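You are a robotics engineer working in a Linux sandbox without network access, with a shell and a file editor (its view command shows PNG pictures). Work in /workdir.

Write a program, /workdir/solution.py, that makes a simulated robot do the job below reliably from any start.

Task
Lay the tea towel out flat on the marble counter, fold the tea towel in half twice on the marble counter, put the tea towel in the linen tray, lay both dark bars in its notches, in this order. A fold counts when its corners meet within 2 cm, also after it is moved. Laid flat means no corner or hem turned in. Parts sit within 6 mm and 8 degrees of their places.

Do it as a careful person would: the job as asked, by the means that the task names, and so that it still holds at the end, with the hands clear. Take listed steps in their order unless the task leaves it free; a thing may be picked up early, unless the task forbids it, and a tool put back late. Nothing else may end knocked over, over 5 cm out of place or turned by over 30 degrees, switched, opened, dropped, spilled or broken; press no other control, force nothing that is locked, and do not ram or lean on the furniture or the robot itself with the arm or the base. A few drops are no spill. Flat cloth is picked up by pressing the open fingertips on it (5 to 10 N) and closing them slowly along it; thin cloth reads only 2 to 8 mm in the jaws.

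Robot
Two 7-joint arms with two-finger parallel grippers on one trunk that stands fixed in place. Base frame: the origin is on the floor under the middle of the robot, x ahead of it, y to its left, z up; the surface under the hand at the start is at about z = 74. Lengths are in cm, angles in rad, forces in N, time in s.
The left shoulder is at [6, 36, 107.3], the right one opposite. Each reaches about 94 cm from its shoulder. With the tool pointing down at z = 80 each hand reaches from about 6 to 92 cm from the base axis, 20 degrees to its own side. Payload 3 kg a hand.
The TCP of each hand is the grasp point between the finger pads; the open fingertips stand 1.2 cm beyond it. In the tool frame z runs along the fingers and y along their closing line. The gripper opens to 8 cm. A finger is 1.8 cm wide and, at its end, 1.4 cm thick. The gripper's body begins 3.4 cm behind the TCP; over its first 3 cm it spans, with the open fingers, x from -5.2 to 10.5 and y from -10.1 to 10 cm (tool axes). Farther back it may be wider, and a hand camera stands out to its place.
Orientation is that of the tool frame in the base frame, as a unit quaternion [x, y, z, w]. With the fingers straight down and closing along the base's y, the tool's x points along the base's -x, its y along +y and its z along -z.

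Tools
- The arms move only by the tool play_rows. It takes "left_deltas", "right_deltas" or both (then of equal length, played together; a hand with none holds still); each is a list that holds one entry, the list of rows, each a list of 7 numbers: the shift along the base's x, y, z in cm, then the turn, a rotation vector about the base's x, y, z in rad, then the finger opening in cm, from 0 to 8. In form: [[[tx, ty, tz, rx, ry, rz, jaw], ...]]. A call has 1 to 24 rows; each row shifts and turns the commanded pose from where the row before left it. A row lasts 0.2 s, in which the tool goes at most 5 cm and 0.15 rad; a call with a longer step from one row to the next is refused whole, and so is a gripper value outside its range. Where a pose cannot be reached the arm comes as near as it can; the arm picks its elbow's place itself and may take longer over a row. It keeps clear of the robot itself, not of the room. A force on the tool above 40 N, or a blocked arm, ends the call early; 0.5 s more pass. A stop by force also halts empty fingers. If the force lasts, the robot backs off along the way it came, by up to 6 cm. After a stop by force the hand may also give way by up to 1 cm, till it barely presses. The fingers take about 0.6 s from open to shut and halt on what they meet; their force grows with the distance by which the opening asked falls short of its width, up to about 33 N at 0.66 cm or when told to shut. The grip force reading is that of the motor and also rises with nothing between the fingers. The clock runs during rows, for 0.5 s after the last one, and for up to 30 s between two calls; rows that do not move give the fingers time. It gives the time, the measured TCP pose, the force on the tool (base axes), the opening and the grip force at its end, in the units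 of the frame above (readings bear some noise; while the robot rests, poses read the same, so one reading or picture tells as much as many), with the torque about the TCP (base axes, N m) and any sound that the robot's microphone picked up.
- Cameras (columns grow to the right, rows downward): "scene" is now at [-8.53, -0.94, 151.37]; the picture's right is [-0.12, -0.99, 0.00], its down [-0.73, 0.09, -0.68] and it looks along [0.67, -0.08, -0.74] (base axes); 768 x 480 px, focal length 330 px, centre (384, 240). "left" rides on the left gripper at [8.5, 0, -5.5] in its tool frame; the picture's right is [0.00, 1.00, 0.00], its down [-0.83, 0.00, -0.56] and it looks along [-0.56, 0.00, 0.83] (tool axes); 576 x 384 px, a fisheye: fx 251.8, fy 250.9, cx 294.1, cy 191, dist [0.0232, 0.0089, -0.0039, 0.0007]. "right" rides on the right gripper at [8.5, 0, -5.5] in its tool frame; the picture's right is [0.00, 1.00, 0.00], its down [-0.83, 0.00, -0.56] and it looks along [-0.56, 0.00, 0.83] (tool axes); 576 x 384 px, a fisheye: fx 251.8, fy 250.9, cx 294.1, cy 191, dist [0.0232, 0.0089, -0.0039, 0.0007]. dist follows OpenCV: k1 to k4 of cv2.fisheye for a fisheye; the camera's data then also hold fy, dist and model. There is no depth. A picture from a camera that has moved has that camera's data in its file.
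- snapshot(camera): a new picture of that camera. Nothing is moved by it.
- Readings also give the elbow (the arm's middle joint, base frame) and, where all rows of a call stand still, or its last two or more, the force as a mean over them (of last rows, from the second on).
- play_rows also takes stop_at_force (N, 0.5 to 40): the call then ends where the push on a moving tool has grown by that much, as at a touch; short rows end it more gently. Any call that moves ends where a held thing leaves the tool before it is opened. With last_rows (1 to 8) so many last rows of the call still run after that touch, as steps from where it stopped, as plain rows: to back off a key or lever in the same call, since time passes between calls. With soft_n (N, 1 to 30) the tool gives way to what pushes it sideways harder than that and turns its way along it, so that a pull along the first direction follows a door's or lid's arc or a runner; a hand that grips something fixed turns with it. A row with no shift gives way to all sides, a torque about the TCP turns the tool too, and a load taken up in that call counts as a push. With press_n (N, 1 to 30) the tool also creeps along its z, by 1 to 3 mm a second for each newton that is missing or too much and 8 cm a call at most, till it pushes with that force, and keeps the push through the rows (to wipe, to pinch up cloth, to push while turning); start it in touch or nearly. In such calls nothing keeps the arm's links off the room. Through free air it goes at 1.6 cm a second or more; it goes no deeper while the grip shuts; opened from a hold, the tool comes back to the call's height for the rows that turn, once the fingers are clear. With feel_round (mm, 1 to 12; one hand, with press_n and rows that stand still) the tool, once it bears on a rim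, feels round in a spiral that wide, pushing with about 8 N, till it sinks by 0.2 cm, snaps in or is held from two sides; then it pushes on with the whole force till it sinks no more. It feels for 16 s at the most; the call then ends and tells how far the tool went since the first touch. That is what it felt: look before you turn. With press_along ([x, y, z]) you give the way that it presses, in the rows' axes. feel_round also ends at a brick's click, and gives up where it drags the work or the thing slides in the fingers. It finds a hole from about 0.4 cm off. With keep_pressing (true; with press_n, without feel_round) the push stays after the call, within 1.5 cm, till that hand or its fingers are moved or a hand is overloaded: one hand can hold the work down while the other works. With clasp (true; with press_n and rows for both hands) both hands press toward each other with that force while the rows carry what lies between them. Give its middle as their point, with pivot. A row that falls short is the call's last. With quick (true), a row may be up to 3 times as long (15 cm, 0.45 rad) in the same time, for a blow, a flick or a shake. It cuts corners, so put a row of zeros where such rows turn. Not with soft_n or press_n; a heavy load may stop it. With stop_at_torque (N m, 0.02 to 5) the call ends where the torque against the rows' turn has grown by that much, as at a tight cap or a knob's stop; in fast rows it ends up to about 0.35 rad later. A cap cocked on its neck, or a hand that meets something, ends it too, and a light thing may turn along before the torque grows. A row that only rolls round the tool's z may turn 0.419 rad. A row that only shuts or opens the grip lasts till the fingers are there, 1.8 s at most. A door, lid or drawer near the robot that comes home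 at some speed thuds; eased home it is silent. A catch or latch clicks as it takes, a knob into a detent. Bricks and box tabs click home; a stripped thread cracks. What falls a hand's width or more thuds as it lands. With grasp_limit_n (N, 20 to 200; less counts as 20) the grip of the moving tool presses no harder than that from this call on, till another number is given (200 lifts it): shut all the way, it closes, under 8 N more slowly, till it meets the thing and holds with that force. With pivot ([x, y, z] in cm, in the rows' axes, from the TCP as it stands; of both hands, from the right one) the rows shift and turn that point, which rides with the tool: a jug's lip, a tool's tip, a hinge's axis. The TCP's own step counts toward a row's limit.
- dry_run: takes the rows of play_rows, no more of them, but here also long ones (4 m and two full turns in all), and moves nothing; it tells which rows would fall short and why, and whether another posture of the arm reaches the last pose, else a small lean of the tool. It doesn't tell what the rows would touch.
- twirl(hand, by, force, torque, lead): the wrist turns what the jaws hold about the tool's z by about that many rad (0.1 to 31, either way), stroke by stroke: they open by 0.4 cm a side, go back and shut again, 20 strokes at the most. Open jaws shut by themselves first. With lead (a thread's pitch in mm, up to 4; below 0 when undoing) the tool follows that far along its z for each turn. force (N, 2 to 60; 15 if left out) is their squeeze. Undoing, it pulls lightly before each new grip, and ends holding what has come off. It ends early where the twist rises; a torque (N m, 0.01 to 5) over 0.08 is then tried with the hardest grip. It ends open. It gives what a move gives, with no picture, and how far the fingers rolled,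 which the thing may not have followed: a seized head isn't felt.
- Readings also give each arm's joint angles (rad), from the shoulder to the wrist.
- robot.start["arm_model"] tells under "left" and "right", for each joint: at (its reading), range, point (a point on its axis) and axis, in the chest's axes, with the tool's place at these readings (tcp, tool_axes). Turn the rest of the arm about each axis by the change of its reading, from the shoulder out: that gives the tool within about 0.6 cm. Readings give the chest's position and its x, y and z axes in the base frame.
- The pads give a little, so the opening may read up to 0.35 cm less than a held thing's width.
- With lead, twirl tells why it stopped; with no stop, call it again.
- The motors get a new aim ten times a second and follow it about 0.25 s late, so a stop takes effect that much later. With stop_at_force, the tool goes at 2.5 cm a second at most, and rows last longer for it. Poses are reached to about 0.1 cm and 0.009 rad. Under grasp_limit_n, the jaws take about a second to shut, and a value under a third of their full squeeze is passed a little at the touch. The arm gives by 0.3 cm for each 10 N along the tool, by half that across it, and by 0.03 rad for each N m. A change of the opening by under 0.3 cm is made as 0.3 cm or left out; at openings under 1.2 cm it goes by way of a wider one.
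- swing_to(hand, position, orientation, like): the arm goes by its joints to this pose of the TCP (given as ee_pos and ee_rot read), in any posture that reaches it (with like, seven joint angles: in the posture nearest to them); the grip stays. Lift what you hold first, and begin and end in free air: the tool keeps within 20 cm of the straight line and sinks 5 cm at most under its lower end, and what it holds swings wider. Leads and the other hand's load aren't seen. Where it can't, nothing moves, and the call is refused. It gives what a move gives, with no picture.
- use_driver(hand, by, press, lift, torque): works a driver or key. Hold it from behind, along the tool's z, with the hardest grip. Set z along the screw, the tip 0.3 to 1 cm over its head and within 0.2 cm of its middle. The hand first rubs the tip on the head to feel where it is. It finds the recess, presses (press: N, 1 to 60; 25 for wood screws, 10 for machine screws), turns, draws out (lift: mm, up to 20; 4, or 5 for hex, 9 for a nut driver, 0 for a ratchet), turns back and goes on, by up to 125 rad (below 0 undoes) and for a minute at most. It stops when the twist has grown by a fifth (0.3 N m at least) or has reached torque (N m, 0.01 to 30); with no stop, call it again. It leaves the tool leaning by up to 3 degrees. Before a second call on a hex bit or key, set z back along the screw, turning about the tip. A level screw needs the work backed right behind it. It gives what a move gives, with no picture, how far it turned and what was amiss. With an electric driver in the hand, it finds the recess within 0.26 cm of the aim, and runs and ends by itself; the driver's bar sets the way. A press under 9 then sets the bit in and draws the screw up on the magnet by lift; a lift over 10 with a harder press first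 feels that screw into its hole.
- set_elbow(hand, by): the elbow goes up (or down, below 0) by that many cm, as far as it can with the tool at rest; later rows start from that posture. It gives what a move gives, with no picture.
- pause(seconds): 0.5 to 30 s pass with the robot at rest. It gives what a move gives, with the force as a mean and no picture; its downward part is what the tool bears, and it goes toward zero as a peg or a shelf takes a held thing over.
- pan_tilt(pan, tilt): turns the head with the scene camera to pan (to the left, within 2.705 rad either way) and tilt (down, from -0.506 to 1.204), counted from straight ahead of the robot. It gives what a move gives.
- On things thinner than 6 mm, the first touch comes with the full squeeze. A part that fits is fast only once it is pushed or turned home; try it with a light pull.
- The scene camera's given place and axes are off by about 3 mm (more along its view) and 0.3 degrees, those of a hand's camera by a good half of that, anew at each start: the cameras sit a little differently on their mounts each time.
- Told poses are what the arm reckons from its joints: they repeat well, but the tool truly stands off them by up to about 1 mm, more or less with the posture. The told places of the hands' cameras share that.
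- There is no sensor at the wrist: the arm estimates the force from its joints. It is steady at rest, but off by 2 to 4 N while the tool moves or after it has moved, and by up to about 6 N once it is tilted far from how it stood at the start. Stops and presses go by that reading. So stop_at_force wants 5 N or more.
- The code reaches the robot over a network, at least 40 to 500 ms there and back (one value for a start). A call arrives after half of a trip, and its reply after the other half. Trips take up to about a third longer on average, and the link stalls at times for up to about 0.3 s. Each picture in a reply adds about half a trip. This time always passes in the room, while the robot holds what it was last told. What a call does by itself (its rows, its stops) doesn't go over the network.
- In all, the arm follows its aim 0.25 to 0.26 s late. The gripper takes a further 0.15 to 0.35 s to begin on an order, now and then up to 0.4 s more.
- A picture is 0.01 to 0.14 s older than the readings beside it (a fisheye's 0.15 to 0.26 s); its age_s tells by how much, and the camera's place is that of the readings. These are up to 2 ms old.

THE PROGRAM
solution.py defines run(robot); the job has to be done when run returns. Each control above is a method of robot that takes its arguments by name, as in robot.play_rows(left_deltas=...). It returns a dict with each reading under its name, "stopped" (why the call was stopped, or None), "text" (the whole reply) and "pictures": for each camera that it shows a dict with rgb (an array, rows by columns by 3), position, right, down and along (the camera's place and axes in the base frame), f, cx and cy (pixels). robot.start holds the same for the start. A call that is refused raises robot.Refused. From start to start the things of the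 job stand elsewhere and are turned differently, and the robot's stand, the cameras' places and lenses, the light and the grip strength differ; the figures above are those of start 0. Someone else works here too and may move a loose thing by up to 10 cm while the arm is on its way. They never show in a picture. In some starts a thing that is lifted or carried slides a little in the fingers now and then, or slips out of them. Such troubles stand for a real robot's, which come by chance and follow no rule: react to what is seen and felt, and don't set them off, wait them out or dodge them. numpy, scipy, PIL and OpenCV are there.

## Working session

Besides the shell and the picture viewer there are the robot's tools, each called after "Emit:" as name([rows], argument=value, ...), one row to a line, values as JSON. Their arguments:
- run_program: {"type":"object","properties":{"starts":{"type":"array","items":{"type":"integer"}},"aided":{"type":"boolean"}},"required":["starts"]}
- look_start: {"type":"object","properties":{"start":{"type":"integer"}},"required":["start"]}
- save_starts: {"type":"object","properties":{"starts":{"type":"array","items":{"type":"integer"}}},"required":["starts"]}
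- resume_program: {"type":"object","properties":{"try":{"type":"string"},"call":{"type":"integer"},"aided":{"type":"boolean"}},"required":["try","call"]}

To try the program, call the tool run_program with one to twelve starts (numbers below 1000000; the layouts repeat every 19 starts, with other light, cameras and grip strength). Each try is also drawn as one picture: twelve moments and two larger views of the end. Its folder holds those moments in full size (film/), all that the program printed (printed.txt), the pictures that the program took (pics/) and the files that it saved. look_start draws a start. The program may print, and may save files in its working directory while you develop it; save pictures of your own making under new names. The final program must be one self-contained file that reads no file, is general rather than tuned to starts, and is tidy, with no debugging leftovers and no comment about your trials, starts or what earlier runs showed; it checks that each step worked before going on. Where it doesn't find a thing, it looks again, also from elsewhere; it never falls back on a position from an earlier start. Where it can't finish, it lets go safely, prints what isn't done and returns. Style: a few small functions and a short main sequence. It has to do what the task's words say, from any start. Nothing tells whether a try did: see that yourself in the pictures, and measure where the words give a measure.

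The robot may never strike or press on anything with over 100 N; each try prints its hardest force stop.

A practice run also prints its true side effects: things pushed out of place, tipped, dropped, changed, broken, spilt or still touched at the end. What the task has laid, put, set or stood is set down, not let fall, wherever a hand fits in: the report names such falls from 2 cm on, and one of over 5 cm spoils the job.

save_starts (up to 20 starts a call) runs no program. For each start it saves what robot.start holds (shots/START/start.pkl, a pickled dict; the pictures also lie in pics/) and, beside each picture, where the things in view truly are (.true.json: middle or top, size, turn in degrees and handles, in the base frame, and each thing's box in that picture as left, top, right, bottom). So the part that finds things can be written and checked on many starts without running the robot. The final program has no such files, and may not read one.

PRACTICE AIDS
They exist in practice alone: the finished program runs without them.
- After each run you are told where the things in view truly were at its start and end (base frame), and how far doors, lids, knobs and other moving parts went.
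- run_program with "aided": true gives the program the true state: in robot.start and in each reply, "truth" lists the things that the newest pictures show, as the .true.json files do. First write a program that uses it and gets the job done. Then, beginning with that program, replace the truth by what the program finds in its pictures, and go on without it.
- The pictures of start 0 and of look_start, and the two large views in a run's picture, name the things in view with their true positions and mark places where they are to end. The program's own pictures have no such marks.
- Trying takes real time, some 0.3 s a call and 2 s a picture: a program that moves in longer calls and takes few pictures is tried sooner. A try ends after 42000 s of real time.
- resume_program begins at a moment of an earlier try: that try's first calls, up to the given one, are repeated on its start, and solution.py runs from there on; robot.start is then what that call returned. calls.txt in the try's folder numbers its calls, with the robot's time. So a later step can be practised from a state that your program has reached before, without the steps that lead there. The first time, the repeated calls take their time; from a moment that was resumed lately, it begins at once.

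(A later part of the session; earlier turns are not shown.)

Emit:
run_program(starts=[344,345,351,362,371,374,446,505,509,330,309,338], aided=true)

```text
start 344: the program ran to its end; ended at 1030 s after 430 calls; force stops 0; side effects: none; picture: runs/089_start344/film.png
truly, at the start (base frame, cm): tea towel middle [63.0, 27.7, 75.9], its own corners [[47.1, 24.6, 74.1], [60.1, 20.2, 74.1], [71.7, 35.6, 74.1], [67.3, 35.7, 74.7]], 21% lying open; marble counter top [70.0, -4.0, 74.0], turned 90.0 degrees; linen tray top [68.5, -42.0, 74.8], turned -90.0 degrees; dark bar middle [45.6, -32.1, 74.8], turned -95.0 degrees; dark bar middle [50.4, -37.3, 74.8], turned -91.0 degrees; mailer leaflet middle [86.4, -1.4, 88.7], turned -93.0 degrees; pusher block middle [69.0, 52.5, 75.8], turned -90.0 degrees; thick washer middle [61.5, 53.5, 74.4], turned -90.0 degrees; linen tray middle [68.5, -42.0, 76.3], turned -90.0 degrees; wing nut middle [50.0, 52.5, 75.2], turned -120.0 degrees
truly, at the end (base frame, cm): tea towel middle [69.4, 20.9, 74.8], its own corners [[72.7, 48.4, 75.0], [56.8, 11.6, 75.0], [70.9, -6.0, 75.4], [59.0, 23.0, 74.1]], 41% lying open; marble counter top [70.0, -4.0, 74.0], turned 90.0 degrees; linen tray top [68.5, -42.0, 74.8], turned -90.0 degrees; dark bar middle [45.6, -32.1, 74.8], turned -95.0 degrees; dark bar middle [50.4, -37.3, 74.8], turned -91.0 degrees; wing nut middle [50.0, 52.5, 75.2], turned -120.0 degrees; thick washer middle [61.5, 53.5, 74.4], turned -90.0 degrees; linen tray middle [68.5, -42.0, 76.3], turned -90.0 degrees; wing nut middle [54.5, 59.5, 75.2], turned -70.0 degrees; pusher block middle [69.0, 52.5, 75.8], turned -90.0 degrees; thick washer middle [62.5, 60.0, 74.4], turned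 -90.0 degrees; follower disc middle [73.0, 60.0, 75.8], turned -90.0 degrees
truly, parts that move: blue mailer left front ear turns from 90 (shut) to 0 (open) degrees: -0 at the start, -0 to -0 on the way, -0 at the end; blue mailer front wall turns from 90 (shut) to 0 (open) degrees: 0 at the start, 0 to 0 on the way, 0 at the end; blue mailer right front ear turns from 90 (shut) to 0 (open) degrees: -0 at the start, -0 to -0 on the way, -0 at the end; blue mailer right outer wall turns from 90 (shut) to 0 (open) degrees: -0 at the start, -0 to -0 on the way, -0 at the end; blue mailer right inner wall turns from 90 (shut) to 0 (open) degrees: -0 at the start, -0 to -0 on the way, -0 at the end

start 345: the program ran to its end; ended at 957 s after 356 calls; force stops 0; side effects: none; picture: runs/089_start345/film.png
truly, at the start (base frame, cm): tea towel middle [62.3, 28.4, 76.2], its own corners [[47.6, 22.1, 74.1], [62.6, 21.6, 74.1], [68.8, 38.5, 74.1], [63.6, 25.6, 79.7]], 22% lying open; marble counter top [70.0, -9.0, 74.0], turned 90.0 degrees; linen tray top [68.5, -47.0, 74.8], turned -90.0 degrees; dark bar middle [43.6, -43.6, 74.8], turned -92.0 degrees; dark bar middle [49.4, -45.6, 74.8], turned -79.0 degrees; mailer leaflet middle [87.4, -3.2, 88.7], turned -86.0 degrees; linen tray middle [68.5, -47.0, 76.3], turned -90.0 degrees; pusher block middle [69.0, 47.5, 75.8], turned -90.0 degrees
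truly, at the end (base frame, cm): tea towel middle [52.6, -3.8, 74.5], its own corners [[44.5, -15.2, 75.2], [44.6, -14.4, 74.2], [44.7, -14.3, 74.1], [44.5, -14.5, 76.1]], 25% lying open; marble counter top [70.0, -9.0, 74.0], turned 90.0 degrees; linen tray top [68.5, -47.0, 74.8], turned -90.0 degrees; dark bar middle [43.6, -43.6, 74.8], turned -92.0 degrees; dark bar middle [49.4, -45.6, 74.8], turned -79.0 degrees; mailer leaflet middle [87.4, -3.2, 88.7], turned -86.0 degrees; linen tray middle [68.5, -47.0, 76.3], turned -90.0 degrees

start 351: the program ran to its end; ended at 356 s after 171 calls; force stops 0; side effects: none; picture: runs/089_start351/film.png
truly, at the start (base frame, cm): tea towel middle [51.8, 35.2, 76.2], its own corners [[35.4, 32.4, 74.1], [49.0, 28.6, 74.1], [62.5, 42.7, 74.1], [57.3, 38.6, 77.5]], 21% lying open; marble counter top [64.9, 1.0, 74.0], turned 90.0 degrees; linen tray top [63.5, -37.0, 74.8], turned -90.0 degrees; dark bar middle [39.1, -29.6, 74.8], turned -92.0 degrees; dark bar middle [45.3, -44.2, 74.8], turned -96.0 degrees; linen tray middle [63.5, -37.0, 76.3], turned -90.0 degrees; mailer leaflet middle [77.1, 3.1, 88.7], turned -77.0 degrees; pusher block middle [64.0, 57.5, 75.8], turned -90.0 degrees; hopper lid middle [70.5, -58.3, 74.7], turned -90.0 degrees; thick washer middle [56.5, 58.5, 74.4], turned -90.0 degrees
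truly, at the end (base frame, cm): tea towel middle [47.4, 5.3, 74.4], its own corners [[39.7, -6.8, 74.4], [39.2, -5.2, 74.6], [39.3, -5.2, 74.1], [38.8, -5.6, 74.9]], 26% lying open; marble counter top [64.9, 1.0, 74.0], turned 90.0 degrees; linen tray top [63.5, -37.0, 74.8], turned -90.0 degrees; dark bar middle [39.1, -29.6, 74.8], turned -92.0 degrees; dark bar middle [45.3, -44.2, 74.8], turned -96.0 degrees; mailer leaflet middle [77.1, 3.1, 88.7], turned -77.0 degrees; linen tray middle [63.5, -37.0, 76.3], turned -90.0 degrees
truly, parts that move: blue mailer front wall turns from 90 (shut) to 0 (open) degrees: 0 at the start, 0 to 0 on the way, 0 at the end; blue mailer right front ear turns from 90 (shut) to 0 (open) degrees: -0 at the start, -0 to -0 on the way, -0 at the end; blue mailer right outer wall turns from 90 (shut) to 0 (open) degrees: -0 at the start, -0 to -0 on the way, -0 at the end; blue mailer right inner wall turns from 90 (shut) to 0 (open) degrees: -0 at the start, -0 to -0 on the way, -0 at the end

start 362: the program ran to its end; ended at 1230 s after 542 calls; force stops 2, the hardest at 60 N; side effects: none; picture: runs/089_start362/film.png
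truly, at the start (base frame, cm): tea towel middle [62.6, 39.8, 76.1], its own corners [[47.0, 38.2, 74.1], [60.8, 33.1, 74.1], [70.7, 47.9, 74.1], [62.8, 39.2, 79.0]], 21% lying open; marble counter top [64.9, 1.0, 74.0], turned 90.0 degrees; linen tray top [63.5, -37.0, 74.8], turned -90.0 degrees; dark bar middle [41.1, -30.4, 74.8], turned -88.0 degrees; dark bar middle [45.8, -35.5, 74.8], turned -91.0 degrees; mailer leaflet middle [78.6, 12.8, 88.7], turned -93.0 degrees; linen tray middle [63.5, -37.0, 76.3], turned -90.0 degrees
truly, at the end (base frame, cm): tea towel middle [60.6, 22.1, 74.4], its own corners [[67.7, 51.0, 74.4], [49.5, 16.4, 74.1], [71.1, -4.3, 76.1], [43.4, 26.5, 76.3]], 55% lying open; marble counter top [64.9, 1.0, 74.0], turned 90.0 degrees; linen tray top [63.5, -37.0, 74.8], turned -90.0 degrees; dark bar middle [41.1, -30.4, 74.8], turned -88.0 degrees; dark bar middle [45.8, -35.5, 74.8], turned -91.0 degrees; wing nut middle [45.0, 57.5, 75.2], turned -120.0 degrees; thick washer middle [56.5, 58.5, 74.4], turned -90.0 degrees; wing nut middle [49.5, 64.5, 75.2], turned -70.0 degrees; linen tray middle [63.5, -37.0, 76.3], turned -90.0 degrees; pusher block middle [64.0, 57.5, 75.8], turned -90.0 degrees; thick washer middle [57.5, 65.0, 74.4], turned -90.0 degrees; follower disc middle [68.0, 65.0, 75.8], turned -90.0 degrees
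truly, parts that move: blue mailer left inner wall turns from 90 (shut) to 0 (open) degrees: -0 at the start, -0 to -0 on the way, -0 at the end; blue mailer left outer wall turns from 90 (shut) to 0 (open) degrees: -0 at the start, -0 to -0 on the way, -0 at the end; blue mailer left front ear turns from 90 (shut) to 0 (open) degrees: -0 at the start, -0 to -0 on the way, -0 at the end; blue mailer front wall turns from 90 (shut) to 0 (open) degrees: 0 at the start, 0 to 0 on the way, 0 at the end

start 371: the program ran to its end; ended at 585 s after 214 calls; force stops 0; side effects: none; picture: runs/089_start371/film.png
truly, at the start (base frame, cm): tea towel middle [63.5, 40.9, 75.9], its own corners [[47.8, 39.8, 74.1], [59.5, 34.5, 74.1], [73.6, 47.8, 74.1], [64.0, 48.0, 74.3]], 23% lying open; marble counter top [74.9, 1.0, 74.0], turned 90.0 degrees; linen tray top [73.5, -37.0, 74.8], turned -90.0 degrees; dark bar middle [47.9, -31.1, 74.8], turned -93.0 degrees; dark bar middle [55.3, -25.4, 74.8], turned 82.0 degrees; linen tray middle [73.5, -37.0, 76.3], turned -90.0 degrees; mailer leaflet middle [92.6, 14.0, 88.7], turned -85.0 degrees
truly, at the end (base frame, cm): tea towel middle [57.8, 5.6, 74.4], its own corners [[49.0, -5.6, 75.5], [49.3, -5.0, 74.1], [49.4, -5.1, 74.2], [49.1, -5.4, 74.4]], 26% lying open; marble counter top [74.9, 1.0, 74.0], turned 90.0 degrees; linen tray top [73.5, -37.0, 74.8], turned -90.0 degrees; dark bar middle [47.9, -31.1, 74.8], turned -93.0 degrees; dark bar middle [55.3, -25.4, 74.8], turned 82.0 degrees; mailer leaflet middle [92.6, 14.0, 88.7], turned -85.0 degrees; linen tray middle [73.5, -37.0, 76.3], turned -90.0 degrees
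truly, parts that move: blue mailer front wall turns from 90 (shut) to 0 (open) degrees: 0 at the start, 0 to 0 on the way, 0 at the end; blue mailer right front ear turns from 90 (shut) to 0 (open) degrees: -0 at the start, -0 to -0 on the way, -0 at the end; blue mailer right outer wall turns from 90 (shut) to 0 (open) degrees: -0 at the start, -0 to -0 on the way, -0 at the end; blue mailer right inner wall turns from 90 (shut) to 0 (open) degrees: -0 at the start, -0 to -0 on the way, -0 at the end

start 374: the program ran to its end; ended at 336 s after 165 calls; force stops 0; side effects: none; picture: runs/089_start374/film.png
truly, at the start (base frame, cm): tea towel middle [67.9, 36.0, 76.0], its own corners [[52.7, 33.6, 74.1], [67.1, 29.3, 74.1], [78.0, 43.3, 74.1], [72.1, 41.9, 76.0]], 21% lying open; marble counter top [79.9, 1.0, 74.0], turned 90.0 degrees; linen tray top [78.5, -37.0, 74.8], turned -90.0 degrees; dark bar middle [55.4, -30.2, 74.8], turned -90.0 degrees; dark bar middle [60.0, -37.9, 74.8], turned -91.0 degrees; linen tray middle [78.5, -37.0, 76.3], turned -90.0 degrees; wing nut middle [60.0, 57.5, 75.2], turned -120.0 degrees; thick washer middle [71.5, 58.5, 74.4], turned -90.0 degrees
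truly, at the end (base frame, cm): tea towel middle [62.7, 5.6, 74.4], its own corners [[54.3, -6.0, 74.3], [54.5, -5.3, 74.2], [54.9, -5.1, 74.1], [54.1, -5.5, 74.9]], 25% lying open; marble counter top [79.9, 1.0, 74.0], turned 90.0 degrees; linen tray top [78.5, -37.0, 74.8], turned -90.0 degrees; dark bar middle [55.4, -30.2, 74.8], turned -90.0 degrees; dark bar middle [60.0, -37.9, 74.8], turned -91.0 degrees; mailer leaflet middle [98.8, 4.7, 88.7], turned -95.0 degrees; linen tray middle [78.5, -37.0, 76.3], turned -90.0 degrees
truly, parts that move: blue mailer left front ear turns from 90 (shut) to 0 (open) degrees: -0 at the start, -0 to -0 on the way, -0 at the end; blue mailer front wall turns from 90 (shut) to 0 (open) degrees: 0 at the start, 0 to 0 on the way, 0 at the end

start 446: the program ran to its end; ended at 410 s after 180 calls; force stops 0; side effects: none; picture: runs/089_start446/film.png
truly, at the start (base frame, cm): tea towel middle [51.8, 35.2, 76.2], its own corners [[35.4, 32.4, 74.1], [49.0, 28.6, 74.1], [62.5, 42.7, 74.1], [57.3, 38.6, 77.5]], 21% lying open; marble counter top [64.9, 1.0, 74.0], turned 90.0 degrees; linen tray top [63.5, -37.0, 74.8], turned -90.0 degrees; dark bar middle [39.1, -29.6, 74.8], turned -92.0 degrees; dark bar middle [45.3, -44.2, 74.8], turned -96.0 degrees; linen tray middle [63.5, -37.0, 76.3], turned -90.0 degrees; mailer leaflet middle [77.1, 3.1, 88.7], turned -77.0 degrees; pusher block middle [64.0, 57.5, 75.8], turned -90.0 degrees
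truly, at the end (base frame, cm): tea towel middle [48.3, 5.3, 74.4], its own corners [[39.4, -5.9, 75.1], [40.0, -5.0, 74.1], [39.9, -5.3, 74.2], [39.8, -5.6, 74.9]], 26% lying open; marble counter top [64.9, 1.0, 74.0], turned 90.0 degrees; linen tray top [63.5, -37.0, 74.8], turned -90.0 degrees; dark bar middle [39.1, -29.6, 74.8], turned -92.0 degrees; dark bar middle [45.3, -44.2, 74.8], turned -96.0 degrees; mailer leaflet middle [77.1, 3.1, 88.7], turned -77.0 degrees; linen tray middle [63.5, -37.0, 76.3], turned -90.0 degrees
truly, parts that move: blue mailer front wall turns from 90 (shut) to 0 (open) degrees: 0 at the start, 0 to 0 on the way, 0 at the end; blue mailer right front ear turns from 90 (shut) to 0 (open) degrees: -0 at the start, -0 to -0 on the way, -0 at the end; blue mailer right outer wall turns from 90 (shut) to 0 (open) degrees: -0 at the start, -0 to -0 on the way, -0 at the end; blue mailer right inner wall turns from 90 (shut) to 0 (open) degrees: -0 at the start, -0 to -0 on the way, -0 at the end

start 505: the program ran to its end; ended at 417 s after 189 calls; force stops 0; side effects: none; picture: runs/089_start505/film.png
truly, at the start (base frame, cm): tea towel middle [64.5, 23.8, 76.0], its own corners [[48.5, 22.6, 74.1], [63.2, 17.3, 74.1], [74.0, 31.5, 74.1], [65.2, 24.5, 80.3]], 22% lying open; marble counter top [69.9, -14.0, 74.0], turned 90.0 degrees; linen tray top [68.5, -52.0, 74.8], turned -90.0 degrees; dark bar middle [44.4, -38.0, 74.8], turned 82.0 degrees; dark bar middle [49.6, -50.7, 74.8], turned -90.0 degrees; pusher block middle [69.0, 42.5, 75.8], turned -90.0 degrees; linen tray middle [68.5, -52.0, 76.3], turned -90.0 degrees; thick washer middle [61.5, 43.5, 74.4], turned -90.0 degrees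; wing nut middle [50.0, 42.5, 75.2], turned -120.0 degrees
truly, at the end (base frame, cm): tea towel middle [52.9, -4.2, 74.4], its own corners [[44.5, -15.6, 74.2], [44.7, -15.2, 74.2], [44.9, -14.8, 74.1], [44.2, -15.2, 75.2]], 26% lying open; marble counter top [69.9, -14.0, 74.0], turned 90.0 degrees; linen tray top [68.5, -52.0, 74.8], turned -90.0 degrees; dark bar middle [44.4, -38.0, 74.8], turned 82.0 degrees; dark bar middle [49.6, -50.7, 74.8], turned -90.0 degrees; mailer leaflet middle [93.7, -24.3, 88.7], turned -90.0 degrees; linen tray middle [68.5, -52.0, 76.3], turned -90.0 degrees
truly, parts that move: blue mailer left front ear turns from 90 (shut) to 0 (open) degrees: -0 at the start, -0 to -0 on the way, -0 at the end; blue mailer front wall turns from 90 (shut) to 0 (open) degrees: 0 at the start, 0 to 0 on the way, 0 at the end; blue mailer right front ear turns from 90 (shut) to 0 (open) degrees: -0 at the start, -0 to -0 on the way, -0 at the end; blue mailer right outer wall turns from 90 (shut) to 0 (open) degrees: -0 at the start, -0 to -0 on the way, -0 at the end; blue mailer right inner wall turns from 90 (shut) to 0 (open) degrees: -0 at the start, -0 to -0 on the way, -0 at the end

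start 509: the program ran to its end; ended at 450 s after 204 calls; force stops 0; side effects: none; picture: runs/089_start509/film.png
truly, at the start (base frame, cm): tea towel middle [73.4, 42.6, 76.2], its own corners [[57.6, 40.1, 74.1], [70.2, 35.9, 74.1], [83.6, 50.1, 74.1], [77.6, 47.2, 78.1]], 21% lying open; marble counter top [79.9, 6.0, 74.0], turned 90.0 degrees; linen tray top [78.5, -32.0, 74.8], turned -90.0 degrees; dark bar middle [55.4, -19.7, 74.8], turned -96.0 degrees; dark bar middle [61.2, -32.0, 74.8], turned -91.0 degrees; linen tray middle [78.5, -32.0, 76.3], turned -90.0 degrees
truly, at the end (base frame, cm): tea towel middle [63.0, 8.7, 74.4], its own corners [[55.2, -2.9, 75.8], [55.6, -1.8, 74.2], [55.1, -2.1, 74.1], [54.3, -1.8, 75.7]], 26% lying open; marble counter top [79.9, 6.0, 74.0], turned 90.0 degrees; linen tray top [78.5, -32.0, 74.8], turned -90.0 degrees; dark bar middle [55.4, -19.7, 74.8], turned -96.0 degrees; dark bar middle [61.2, -32.0, 74.8], turned -91.0 degrees; mailer leaflet middle [96.9, 2.9, 88.7], turned -102.0 degrees; linen tray middle [78.5, -32.0, 76.3], turned -90.0 degrees; grounds drawer middle [61.4, -57.8, 76.3], turned -90.0 degrees
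truly, parts that move: blue mailer left inner wall turns from 90 (shut) to 0 (open) degrees: -0 at the start, -0 to -0 on the way, -0 at the end; blue mailer left wall top turns from 90 (shut) to 0 (open) degrees: -0 at the start, -0 to -0 on the way, -0 at the end; blue mailer left outer wall turns from 90 (shut) to 0 (open) degrees: -0 at the start, -0 to -0 on the way, -0 at the end; blue mailer front wall turns from 90 (shut) to 0 (open) degrees: 0 at the start, 0 to 0 on the way, 0 at the end; blue mailer left front ear turns from 90 (shut) to 0 (open) degrees: -0 at the start, -0 to -0 on the way, -0 at the end; blue mailer right front ear turns from 90 (shut) to 0 (open) degrees: -0 at the start, -0 to -0 on the way, -0 at the end; blue mailer right outer wall turns from 90 (shut) to 0 (open) degrees: -0 at the start, -0 to -0 on the way, -0 at the end

start 330: the program ran to its end; ended at 548 s after 217 calls; force stops 0; side effects: none; picture: runs/089_start330/film.png
truly, at the start (base frame, cm): tea towel middle [57.1, 19.9, 76.0], its own corners [[41.4, 24.2, 74.1], [53.5, 14.0, 74.1], [69.8, 21.6, 74.1], [62.9, 31.0, 74.1]], 24% lying open; marble counter top [60.0, -14.0, 74.0], turned 90.0 degrees; linen tray top [58.5, -52.0, 74.8], turned -90.0 degrees; dark bar middle [34.4, -50.7, 74.8], turned -100.0 degrees; dark bar middle [40.2, -51.5, 74.8], turned -90.0 degrees; mailer leaflet middle [78.5, -10.1, 88.7], turned -98.0 degrees; linen tray middle [58.5, -52.0, 76.3], turned -90.0 degrees
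truly, at the end (base frame, cm): tea towel middle [42.8, -4.1, 74.4], its own corners [[33.9, -15.4, 74.4], [34.4, -14.4, 74.1], [34.2, -14.6, 74.2], [34.1, -15.0, 74.4]], 25% lying open; marble counter top [60.0, -14.0, 74.0], turned 90.0 degrees; linen tray top [58.5, -52.0, 74.8], turned -90.0 degrees; dark bar middle [34.4, -50.7, 74.8], turned -100.0 degrees; dark bar middle [40.2, -51.5, 74.8], turned -90.0 degrees; mailer leaflet middle [78.5, -10.1, 88.7], turned -98.0 degrees; linen tray middle [58.5, -52.0, 76.3], turned -90.0 degrees
truly, parts that move: blue mailer left front ear turns from 90 (shut) to 0 (open) degrees: -0 at the start, -0 to -0 on the way, -0 at the end; blue mailer front wall turns from 90 (shut) to 0 (open) degrees: 0 at the start, 0 to 0 on the way, 0 at the end

start 309: the program ran to its end; ended at 304 s after 146 calls; force stops 0; side effects: none; picture: runs/089_start309/film.png
truly, at the start (base frame, cm): tea towel middle [70.6, 23.6, 76.0], its own corners [[55.2, 24.0, 74.1], [67.8, 17.2, 74.1], [82.7, 29.5, 74.1], [75.1, 29.5, 75.4]], 21% lying open; marble counter top [75.0, -9.0, 74.0], turned 90.0 degrees; linen tray top [73.5, -47.0, 74.8], turned -90.0 degrees; dark bar middle [50.3, -46.6, 74.8], turned -90.0 degrees; dark bar middle [55.4, -50.1, 74.8], turned 94.0 degrees; linen tray middle [73.5, -47.0, 76.3], turned -90.0 degrees
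truly, at the end (base frame, cm): tea towel middle [57.7, -4.4, 74.4], its own corners [[49.3, -15.9, 74.3], [49.5, -15.1, 74.3], [49.5, -14.8, 74.1], [49.1, -15.7, 74.8]], 26% lying open; marble counter top [75.0, -9.0, 74.0], turned 90.0 degrees; linen tray top [73.5, -47.0, 74.8], turned -90.0 degrees; dark bar middle [50.3, -46.6, 74.8], turned -90.0 degrees; dark bar middle [55.4, -50.1, 74.8], turned 94.0 degrees; mailer leaflet middle [93.9, 4.0, 88.7], turned -86.0 degrees; linen tray middle [73.5, -47.0, 76.3], turned -90.0 degrees
truly, parts that move: blue mailer left front ear turns from 90 (shut) to 0 (open) degrees: -0 at the start, -0 to -0 on the way, -0 at the end; blue mailer left outer wall turns from 90 (shut) to 0 (open) degrees: -0 at the start, -0 to -0 on the way, -0 at the end; blue mailer front wall turns from 90 (shut) to 0 (open) degrees: -0 at the start, -0 to -0 on the way, -0 at the end; blue mailer right front ear turns from 90 (shut) to 0 (open) degrees: -0 at the start, -0 to -0 on the way, -0 at the end; blue mailer right outer wall turns from 90 (shut) to 0 (open) degrees: -0 at the start, -0 to -0 on the way, -0 at the end; blue mailer right inner wall turns from 90 (shut) to 0 (open) degrees: -0 at the start, -0 to -0 on the way, -0 at the end

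start 338: the program ran to its end; ended at 769 s after 289 calls; force stops 0; side effects: none; picture: runs/089_start338/film.png
truly, at the start (base frame, cm): tea towel middle [73.4, 42.6, 76.2], its own corners [[57.6, 40.1, 74.1], [70.2, 36.0, 74.1], [83.6, 50.1, 74.1], [77.6, 47.2, 78.1]], 21% lying open; marble counter top [79.9, 6.0, 74.0], turned 90.0 degrees; linen tray top [78.5, -32.0, 74.8], turned -90.0 degrees; dark bar middle [55.4, -19.7, 74.8], turned -96.0 degrees; dark bar middle [61.2, -32.0, 74.8], turned -91.0 degrees; linen tray middle [78.5, -32.0, 76.3], turned -90.0 degrees
truly, at the end (base frame, cm): tea towel middle [63.3, 8.6, 74.4], its own corners [[54.7, -2.2, 75.3], [55.2, -2.2, 74.1], [55.0, -2.0, 74.9], [55.1, -2.5, 75.0]], 26% lying open; marble counter top [79.9, 6.0, 74.0], turned 90.0 degrees; linen tray top [78.5, -32.0, 74.8], turned -90.0 degrees; dark bar middle [55.4, -19.7, 74.8], turned -96.0 degrees; dark bar middle [61.2, -32.0, 74.8], turned -91.0 degrees; mailer leaflet middle [96.9, 2.9, 88.7], turned -102.0 degrees; linen tray middle [78.5, -32.0, 76.3], turned -90.0 degrees; grounds drawer middle [61.4, -57.8, 76.3], turned -90.0 degrees
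truly, parts that move: blue mailer left inner wall turns from 90 (shut) to 0 (open) degrees: -0 at the start, -0 to -0 on the way, -0 at the end; blue mailer left wall top turns from 90 (shut) to 0 (open) degrees: -0 at the start, -0 to -0 on the way, -0 at the end; blue mailer left outer wall turns from 90 (shut) to 0 (open) degrees: -0 at the start, -0 to -0 on the way, -0 at the end; blue mailer front wall turns from 90 (shut) to 0 (open) degrees: 0 at the start, 0 to 0 on the way, 0 at the end; blue mailer left front ear turns from 90 (shut) to 0 (open) degrees: -0 at the start, -0 to -0 on the way, -0 at the end; blue mailer right front ear turns from 90 (shut) to 0 (open) degrees: -0 at the start, -0 to -0 on the way, -0 at the end; blue mailer right outer wall turns from 90 (shut) to 0 (open) degrees: -0 at the start, -0 to -0 on the way, -0 at the end
```

```bash
cd /workdir; for d in runs/089_*; do mkdir -p keep/$(basename $d); cp -r $d/pics keep/$(basename $d)/; done; python dev/lapq2.py 89; python dev/story.py 89 40 | cut -c1-1300
```

```text
089_start338 lf1 un1 (1,1) sk -0.8  hemL -0.9 hemR -0.7 -> dy -0.2 -0.3 dx +0.3 -0.2 [-0.1,-0.2,-0.2,-0.7] U0.75 [0.1 0.2 0.2 0.2]
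089_start509 lf1 un1 (1,0) sk 1.9  hemL +1.7 hemR +2.1 -> dy +0.1 -0.5 dx +0.4 +0.1 [-0.3,-0.2,-0.2,0.2] U0.52 [0.1 0.6 0.5 0.1]
089_start309 lf1 un1 (1,0) sk 1.7  hemL +1.2 hemR +2.1 -> dy +0.1 -0.2 dx +0.1 -0.1 [-0.2,-0.2,0.1,0.2] U0.75 [0.1 0.2 1.  0.1]
089_start338 lf4 un0 (1,1) sk -0.5  hemL -0.1 hemR -0.9 -> dy +0.1 -0.4 dx +0.2 +0.1 [0.1,0.7,0.2,-0.7] U1.25 [0.1 1.  0.1 0.6]
089_start351 lf1 un1 (1,0) sk 2.0  hemL +1.9 hemR +2.2 -> dy +0.1 -0.8 dx +0.2 +0.0 [0.4,-0.7,0.0,0.9] U1.04 [ 0.1 -2.2 -1.1  0.1]
089_start351 lf2 un1 (1,0) sk 2.2  hemL +1.8 hemR +2.8 -> dy +0.1 -0.2 dx +0.2 +0.2 [-0.1,-1.1,0.1,1.1] U1.25 [ 0.1 -1.7  0.   0.1]
089_start371 lf1 un1 (1,1) sk 0.8  hemL +0.8 hemR +0.9 -> dy +0.3 +0.2 dx +0.2 +0.2 [-0.2,-0.2,-0.5,-0.7] U0.71 [0.3 0.1 0.8 1. ]
089_start371 lf3 un0 (1,1) sk 0.2  hemL +0.6 hemR -0.3 -> dy +0.3 +0.0 dx -0.1 +0.0 [0.1,-0.1,-0.8,-1.0] U0.72 [0.5 0.1 0.3 0.6]
089_start374 lf1 un1 (1,0) sk 1.9  hemL +1.6 hemR +2.2 -> dy +0.3 +0.1 dx +0.0 +0.1 [0.1,-0.2,-0.1,0.2] U0.60 [0.2 0.1 1.1 0.5]
089_start505 lf1 un1 (1,0) sk 1.7  hemL +2.0 hemR +1.6 -> dy +0.3 -0.1 dx +0.0 +0.0 [-0.0,-0.2,-0.5,0.4] U0.68 [0.8 0.1 1.2 0.2]
089_start374 lf2 un1 (1,0) sk 1.7  hemL +1.6 hemR +1.9 -> dy +0.3 +0.3 dx +0.1 +0.3 [-0.3,-0.3,-0.1,0.0] U0.68 [0.1 0.1 0.5 0.1]
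089_start309 lf2 un1 (1,0) sk 1.6  hemL +1.6 hemR +1.7 -> dy +0.4 +0.3 dx +0.2 +0.1 [-0.4,0.0,-0.1,0.0] U0.52 [0.1 0.1 0.3 0.1]
089_start509 lf3 un1 (1,0) sk 1.7  hemL +1.8 hemR +1.7 -> dy +0.4 -0.8 dx +0.1 -0.5 [-0.0,0.4,-0.3,-0.4] U0.86 [0.2 0.1 0.1 0.1]
089_start330 lf2 un2 (1,1) sk 0.2  hemL +0.4 hemR +0.1 -> dy +0.4 +0.2 dx +0.4 +0.1 [-0.1,-0.2,-0.3,-0.6] U1.16 [0.1 0.1 0.1 0.1]
089_start345 lf3 un1 (1,0) sk 1.4  hemL +1.8 hemR +1.1 -> dy +0.5 +0.0 dx +0.4 -0.3 [0.1,0.0,0.3,-0.4] U0.81 [0.1 0.1 0.1 0.9]
089_start446 lf2 un0 (1,1) sk 1.0  hemL -0.6 hemR +2.4 -> dy +0.5 +0.3 dx +0.1 +0.2 [-0.0,-1.3,-0.0,-0.2] U0.40 [0.1 0.1 0.1 0.1]
089_start505 lf3 un1 (1,0) sk 1.8  hemL +1.6 hemR +2.0 -> dy +0.5 +0.3 dx -0.2 +0.1 [0.0,-0.4,-0.1,0.3] U0.71 [0.5 0.1 1.2 0.1]
089_start344 lf1 un1 (1,1) sk 0.8  hemL +1.1 hemR +0.5 -> dy +0.6 +0.3 dx -0.2 +0.1 [-0.1,-0.2,-0.9,-0.6] U0.72 [0.6 0.4 0.1 0.8]
089_start446 lf1 un1 (1,1) sk 1.0  hemL +0.6 hemR +1.3 -> dy +0.6 +0.3 dx -0.2 +0.3 [-0.4,-0.3,-0.4,-0.0] U0.42 [ 0.1 -1.2 -0.5  0.5]
089_start330 lf1 un1 (1,1) sk -0.0  hemL +0.7 hemR -0.7 -> dy +1.0 +0.4 dx -0.1 +0.1 [0.3,0.1,-2.3,-0.5] U0.85 [2.7 0.4 0.1 0.1]
089_start362 lf1 un2 (1,1) sk 0.1  hemL +0.1 hemR +0.1 -> dy +1.4 +0.0 dx -1.0 +0.0 [-0.2,-0.3,-0.1,-0.4] U0.62 [ 0.1  0.9 -0.4  0.1]
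L [0] [ 0.47 -0.08] 0.33 0.33
L [1] [ 0.43 -0.04] 0.33 0.33
L [2] [ 0.47 -0.07] 0.32 0.33
L [1, 2] [ 0.46  0.02 -0.08] 0.32 0.33
R [0] [ 0.05 -0.07] 0.35 0.35
R [1] [ 0.06 -0.09] 0.35 0.35
R [2] [ 0.01 -0.04] 0.35 0.35
R [1, 2] [ 0.05 -0.09  0.  ] 0.35 0.35
s309 [304] 19:Lc0(2,0.22) ~ 29tail:Rc2(4,0.73) △ 43:Rc1(2,0.27) LAY U0.60@54(0.99) U0.75@63(0.95) F1 70:L0.43R0.53 F2 102:L0.43R0.29 LAY U0.44@113(0.99) U0.52@122(0.95) F1 129:L0.39R0.27 F2
s330 [547] DRAW 25:Lc0(1,0.25) ~ 35tail:Rc2(3,0.25) △ DRAW 61:Lc3(2,0.2) ~ 71tail:Rc1(2,0.39) △ 85:Rc2(2,0.25) LAY U0.88@96(0.98) U0.85@105(0.97) F1 112:L0.22R0.39 F2 139:L0.22R0.53 LAY U3.33@150(0.91) SMOOTH U0.81@166(1.0) SQUARE U0.82@175(1.0) U0.88@184(1.0) U1.16@193(1.0) F1 200:L0.42R0.53 F2
s338 [768] 19:Lc0(1,0.68) ~ 30tail:Rc2(3,0.4) △ 50:Lc3(1,0.44) ~ 60tail:Rc1(3,0.25) △ 74:Rc2(2,0.43) LAY U0.70@85(1.0) U0.75@94(0.97) F1 101:L0.23R0.22 F2 128:L0.59R0.4 LAY DRAW 152:Lc3(1,0.2) ~ 162tail:Rc1(3,0.23) △ 176:Rc2(1,0.4) LAY U3.58@187(0.99) SMOOTH U1.48@202(0.99) SMOOTH U1.48@217(0.99) DRAW 230:Lc3(2,0.29) ~ 240tail:Rc1(2,0.52) △ 254:Rc2(1,0.25) LAY U1.25@265(0.99) F1 272:L0.36R0.39 F2
s344 [1030] 19:Lc0(2,0.21) ~ 29tail:Rc2(4,0.25) △ 49:Lc3(1,0.21) ~ 59tail:Rc1(3,0.23) △ 73:Rc2(2,0.25) LAY U0.71@84(0.99) U0.72@93(0.98) F1 100:L0.39R0.48 F2 127:L0.53R0.23 LAY 145:Lc0(12,0.3) ~ ~ 160tail:Rc2(6,0.32) △ under 180:Lc1(1,0.21) ~ 190tail:Rc3(3,0.18) △ under 210:Lc2(2,0.39) ~ 220tail:Rc0(4,0.23) △ 234:Rc3(0,0.69) LAY !235: the held thing left t {stopped in row 3 (right hand): the held } pack246=13.2 FLAP !261: the held thing left t 262:Lc3(1,0.51) ~ {towel does not show} 284:Lc2(5,0.53) ~ 294tail:Rc0(3,0.32) △ pack308=50.1 315:Lc1(2,0.23) ~ 325tail:Rc3(1,0.37) △ under 345:Lc2(1,0.21) ~ 355tail:Rc0(4,0.25) △ 375:Lc2(1,0.23) ~ 385tail:Rc0(4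,0.3) △ FLAP 409:Lc0(2,0.23) ~ 419tail:Rc2(3,0.23) △ {towel is not laid flat}
s345 [957] 19:Lc0(2,0.23) ~ 29tail:Rc2(4,0.49) △ 49:Lc3(1,0.73) ~ 59tail:Rc1(3,0.43) △ under 79:Lc0(2,0.23) ~ 89tail:Rc2(2,0.36) △ !110: the held thing left t 111:Lc3(1,0.17) ~ 121tail:Rc1(4,0.53) △ 135:Rc2(2,0.79) LAY pack147=56.8 U0.75@147(0.98) F1 154:L0.43R0.59 !155: the held thing left t {stopped in row 5 (right hand): the held } 172:Lc2(2,0.26) ~ ~ 187tail:Rc1(4,0.82) △ 209:Lc3(1,0.26) ~ 219tail:Rc1(3,0.4) △ 233:Rc2(1,0.3) LAY DRAW 257:Lc3(1,0.79) ~ 267tail:Rc1(1,0.3) △ under 287:Lc0(2,0.2) ~ 297tail:Rc2(3,0.4) △ 311:Rc1(1,0.26) LAY pack323=57.3 U0.75@323(0.98) U0.81@332(0.97) F1 339:L0.46R0.49 F2
s351 [356] DRAW 25:Lc0(2,0.24) ~ 35tail:Rc2(4,0.4) △ 49:Rc1(1,0.27) LAY U1.22@60(0.93) U1.04@69(0.93) F1 76:L0.23R0.43 F2 103:L0.32R0.26 LAY U1.25@114(0.92) SQUARE U4.39@123(0.9) SMOOTH U1.18@138(0.96) U1.25@147(0.92) F1 154:L0.24R0.46 F2
s362 [1230] 19:Lc0(1,0.23) ~ 29tail:Rc2(3,0.38) △ DRAW 55:Lc3(2,0.19) ~ 65tail:Rc1(8,0.23) △ DRAW 91:Lc0(1,0.23) ~ 101tail:Rc2(3,0.49) △ pack115=53.9 DRAW 128:Lc3(3,0.23) ~ 138tail:Rc1(4,0.27) △ 152:Rc2(2,0.19) LAY U1.43@163(0.95) SMOOTH U3.59@178(0.96) SMOOTH U0.64@193(0.99) U0.61@202(1.0) U0.62@211(1.0) F1 218:L0.23R0.23 F2 245:L0.49R0.46 LAY DRAW FLAP 276:Lc0(11,0.34) ~ ~ 291tail:Rc1(2,0.34) △ 309:Lc3(1,0.27) ~ 319tail:Rc1(3,0.23) △ 333:Rc2(2,0.19) LAY pack345=57.1 U3.12@345(0.96) SMOOTH U1.81@360(0.97) SMOOTH U1.81@375(0.98) DRAW !381: the force on the tool !382: the force on the tool FLAP 393:Lc2(4,0.23) ~ 403tail:Rc0(4,0.23) △ pack415=37.7 422:Lc3(2,0.23) ~ 432tail:Rc1(2,0.19) △ 452:Lc2(2,0.27) ~ 462tail:Rc0(3,0.42) △ under 482:Lc3(3,0.27) ~ 492tail:Rc1(2,0.8) △ pack506=51.5 DRAW 519:Lc0(1,0.27) ~ 529tail:Rc2(3,0.38) △ {towel is not laid flat}
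s371 [584] 19:Lc0(2,0.22) ~ 29tail:Rc2(5,0.0) 33tail:Rc2(6,0.81) △ 53:Lc3(2,0.34) ~ 63tail:Rc1(1,1.08) △ 77:Rc2(2,0.28) LAY U0.74@88(1.0) U0.71@97(0.97) F1 104:L0.5R0.31 F2 131:L0.56R0.37 LAY DRAW 155:Lc3(0,0.19) ~ 165tail:Rc1(3,0.65) △ 179:Rc2(2,0.25) LAY U0.72@190(1.0) F1 197:L0.25R0.43 F2
s374 [336] 19:Lc0(1,0.52) ~ 29tail:Rc2(2,0.61) △ 43:Rc1(2,0.26) LAY U0.62@54(0.99) SQUARE U0.68@63(0.97) U0.60@72(0.94) F1 79:L0.41R0.46 F2 106:L0.38R0.41 LAY U2.35@117(0.91) SMOOTH U0.70@132(0.99) U0.68@141(0.95) F1 148:L0.41R0.52 F2
s446 [410] DRAW 25:Lc0(2,0.21) ~ 35tail:Rc2(4,0.36) △ DRAW 61:Lc3(2,0.21) ~ 71tail:Rc1(3,0.21) △ DRAW 91:Rc2(2,0.27) LAY U1.09@102(0.96) U0.42@111(0.95) F1 118:L0.21R0.21 F2 145:L0.48R0.42 LAY U0.40@156(0.91) F1 163:L0.21R0.33 F2
s505 [417] 19:Lc0(2,0.35) ~ 29tail:Rc2(3,0.32) △ 43:Rc1(2,0.26) LAY U0.81@54(0.98) U0.68@63(0.94) F1 70:L0.22R0.26 F2 97:L0.26R0.38 LAY DRAW 121:Lc0(1,0.26) ~ 131tail:Rc2(2,0.64) △ 145:Rc1(2,0.22) LAY U0.69@156(0.98) U0.71@165(0.95) F1 172:L0.22R0.32 F2
s509 [450] 19:Lc0(2,0.58) ~ 29tail:Rc2(3,0.24) △ 43:Rc1(0,0.21) LAY U0.56@54(0.98) U0.52@63(0.94) F1 70:L0.21R0.21 F2 97:L0.36R0.54 LAY DRAW 121:Lc0(2,0.42) ~ 131tail:Rc2(4,0.44) △ 145:Rc1(1,0.37) LAY U5.71@156(0.89) SMOOTH U0.70@171(0.99) U0.86@180(0.95) F1 187:L0.21R0.21 F2
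```

```bash
cd /workdir && python dev/swq.py 89 | sed 's/     swing/\n     swing/g' | grep -v '^$' | cut -c1-200
```

```text
089_start309
   [165] U 0.75 skew 1.66 aim L +0.28 R -0.34  L [0.1 0.1] R [-0.1 -0.2]
     swing  split +0.4,-0.9 mid +0.4,-1.5 low +0.0,-0.1 z [0.1 0.3 0.1 0.7]  2.1/2.1        fit 0.052 GAP 1.74
     swing  split +0.6,-0.9 mid +0.1,-0.2 low +0.0,+0.0 z [0.1 0.2 0.2 0.9]  1.1/1.3        fit 0.051 GAP 0.88
   [291] U 0.52 skew 1.62 aim L +0.36 R -0.17  L [0.2 0.4] R [0.1 0.3]
     swing  split +0.2,-0.3 mid -0.3,-0.9 low +0.0,+0.3 z [0.1 0.3 0.3 0.8]  1.2/1.2        fit 0.050 GAP 0.65
089_start330
   [304] U 0.85 skew -0.03 aim L -0.04 R +0.36  L [-0.1  1. ] R [0.1 0.4]
     swing  split +0.3,+0.6 mid -0.5,-0.1 low +0.0,+0.5 z [0.1 0.2 0.9 0.8]  0.9/1.2        fit 0.047 GAP 1.18
   [532] U 1.16 skew 0.24 aim L +0.29 R +0.18  L [0.4 0.4] R [0.1 0.2]
     swing  split +0.2,+0.4 mid -0.3,-0.7 low +0.2,+0.2 z [0.1 0.2 0.4 0.4]  1.1/1.2        fit 0.047 GAP 1.5
089_start338
   [289] U 0.75 skew -0.80 aim L +0.31 R -0.26  L [ 0.3 -0.2] R [-0.2 -0.3]
     swing  split +0.3,-0.2 mid -0.6,-0.2 low -0.2,-0.3 z [0.1 0.3 0.3 0.6]  0.9/1.0        fit 0.042 GAP 1.24
   [753] U 1.25 skew -0.46 aim L -0.02 R -0.22  L [0.2 0.1] R [ 0.1 -0.4]
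     swing  split +0.5,-0.3 mid -0.2,-0.2 low +0.2,-0.2 z [0.1 0.9 0.9 1.3]  0.6/1.3        fit 0.043 GAP 1.4
089_start344
   [246] U 0.72 skew 0.75 aim L +0.15 R -0.18  L [-0.2  0.6] R [0.1 0.3]
     swing  split +0.3,+0.6 mid -0.2,-0.6 low +0.0,+0.4 z [0.1 0.3 1.2 1.5]  1.2/1.8        fit 0.038 GAP 1.25
   [549] ** Spreading the towel again: stopped in row 3 (right hand): the held thing left the tool
   [628] ** Spreading the towel again: the towel does not show
   [1025] ** Not done: the towel is not laid flat
089_start345
   [420] ** Not done: stopped in row 5 (right hand): the held thing left the tool
   [942] U 0.81 skew 1.44 aim L +0.49 R -0.51  L [0.4 0.5] R [-0.3  0. ]
     swing  split +0.0,-0.8 mid -0.2,-0.5 low +0.1,+0.1 z [0.1 0.2 1.1 2. ]  1.0/1.9        fit 0.053 GAP 1.1
089_start351
   [182] U 1.04 skew 2.02 aim L +0.03 R -0.87  L [0.2 0.1] R [ 0.  -0.8]
     swing  split +0.7,-1.1 mid +0.1,-0.7 low -0.1,-0.3 z [0.1 0.7 0.5 1.1]  1.5/1.5        fit 0.054 GAP 1.01
   [344] U 1.25 skew 2.23 aim L +0.44 R -0.59  L [0.2 0.1] R [ 0.2 -0.2]
     swing  split +0.9,-1.2 mid +0.0,-1.0 low +0.1,+0.0 z [0.1 0.5 0.4 0.8]  1.7/1.7        fit 0.054 GAP 1.36
089_start362
   [486] U 0.62 skew 0.05 aim L -0.06 R -0.15  L [-1.   1.4] R [0. 0.]
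     swing  split +0.2,+0.6 mid -0.9,+0.3 low +0.0,+0.2 z [0.1 0.5 0.7 0.6]  1.1/1.1        fit 0.045 GAP 0.93
   [1225] ** Not done: the towel is not laid flat
089_start371
   [306] U 0.71 skew 0.82 aim L +0.25 R -0.05  L [0.2 0.3] R [0.2 0.2]
     swing  split +0.2,+0.0 mid -0.3,-0.3 low +0.2,+0.2 z [0.1 0.3 0.4 1. ]  0.6/1.1        fit 0.043 GAP 1.39
   [568] U 0.72 skew 0.20 aim L +0.05 R -0.09  L [-0.1  0.3] R [0. 0.]
     swing  split +0.2,+0.2 mid -0.4,-0.5 low +0.0,+0.1 z [0.1 0.2 0.4 1.5]  0.8/1.6        fit 0.045 GAP 1.07
089_start374
   [181] U 0.60 skew 1.88 aim L +0.38 R -0.30  L [0.  0.3] R [0.1 0.1]
     swing  split +0.3,-0.9 mid +0.0,-1.1 low +0.1,+0.1 z [0.1 0.2 0.1 1.3]  1.6/1.6        fit 0.052 GAP 1.37
   [323] U 0.68 skew 1.70 aim L +0.40 R -0.04  L [0.1 0.3] R [0.3 0.3]
     swing  split +0.1,-0.4 mid -0.5,-0.5 low +0.4,+0.2 z [0.1 0.2 0.3 0.9]  1.1/1.2        fit 0.054 GAP 0.63
089_start446
   [291] U 0.42 skew 0.99 aim L -0.11 R -0.50  L [-0.2  0.6] R [0.3 0.3]
     swing  split +0.3,+0.4 mid -0.3,-0.4 low +0.1,+0.4 z [0.1 0.2 1.3 1.6]  0.9/1.8        fit 0.046 GAP 0.79
   [396] U 0.40 skew 0.97 aim L -2.69 R -3.08  L [0.1 0.5] R [0.2 0.3]
     swing  split +0.4,+0.3 mid -0.4,-0.7 low +0.2,+0.3 z [0.1 0.2 0.9 1.1]  1.2/1.6        fit 0.046 GAP 1.84
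089_start505
   [170] U 0.68 skew 1.74 aim L +0.21 R -0.11  L [0.  0.3] R [ 0.  -0.1]
     swing  split +0.0,-0.5 mid -0.4,-0.2 low +0.0,+0.1 z [0.1 0.3 0.3 1.6]  0.6/1.6        fit 0.051 GAP 1.09
   [403] U 0.71 skew 1.75 aim L +0.10 R -0.13  L [-0.2  0.5] R [0.1 0.3]
     swing  split +0.3,-0.4 mid -0.4,-0.4 low +0.2,+0.4 z [0.1 0.2 0.2 1.2]  0.9/1.4        fit 0.048 GAP 0.74
089_start509
   [162] U 0.52 skew 1.91 aim L +0.47 R -0.49  L [0.4 0.1] R [ 0.1 -0.5]
     swing  split +0.7,-1.4 mid -0.0,-0.8 low +0.0,+0.0 z [0.1 0.5 0.3 0.8]  1.6/1.6        fit 0.052 GAP 1.72
   [436] U 0.86 skew 1.72 aim L +0.26 R -0.78  L [0.1 0.4] R [-0.5 -0.8]
     swing  split +0.8,-1.1 mid -0.6,-0.4 low -0.5,-0.3 z [0.1 0.2 1.7 1.7]  1.4/1.9        fit 0.057 GAP 2.12
```

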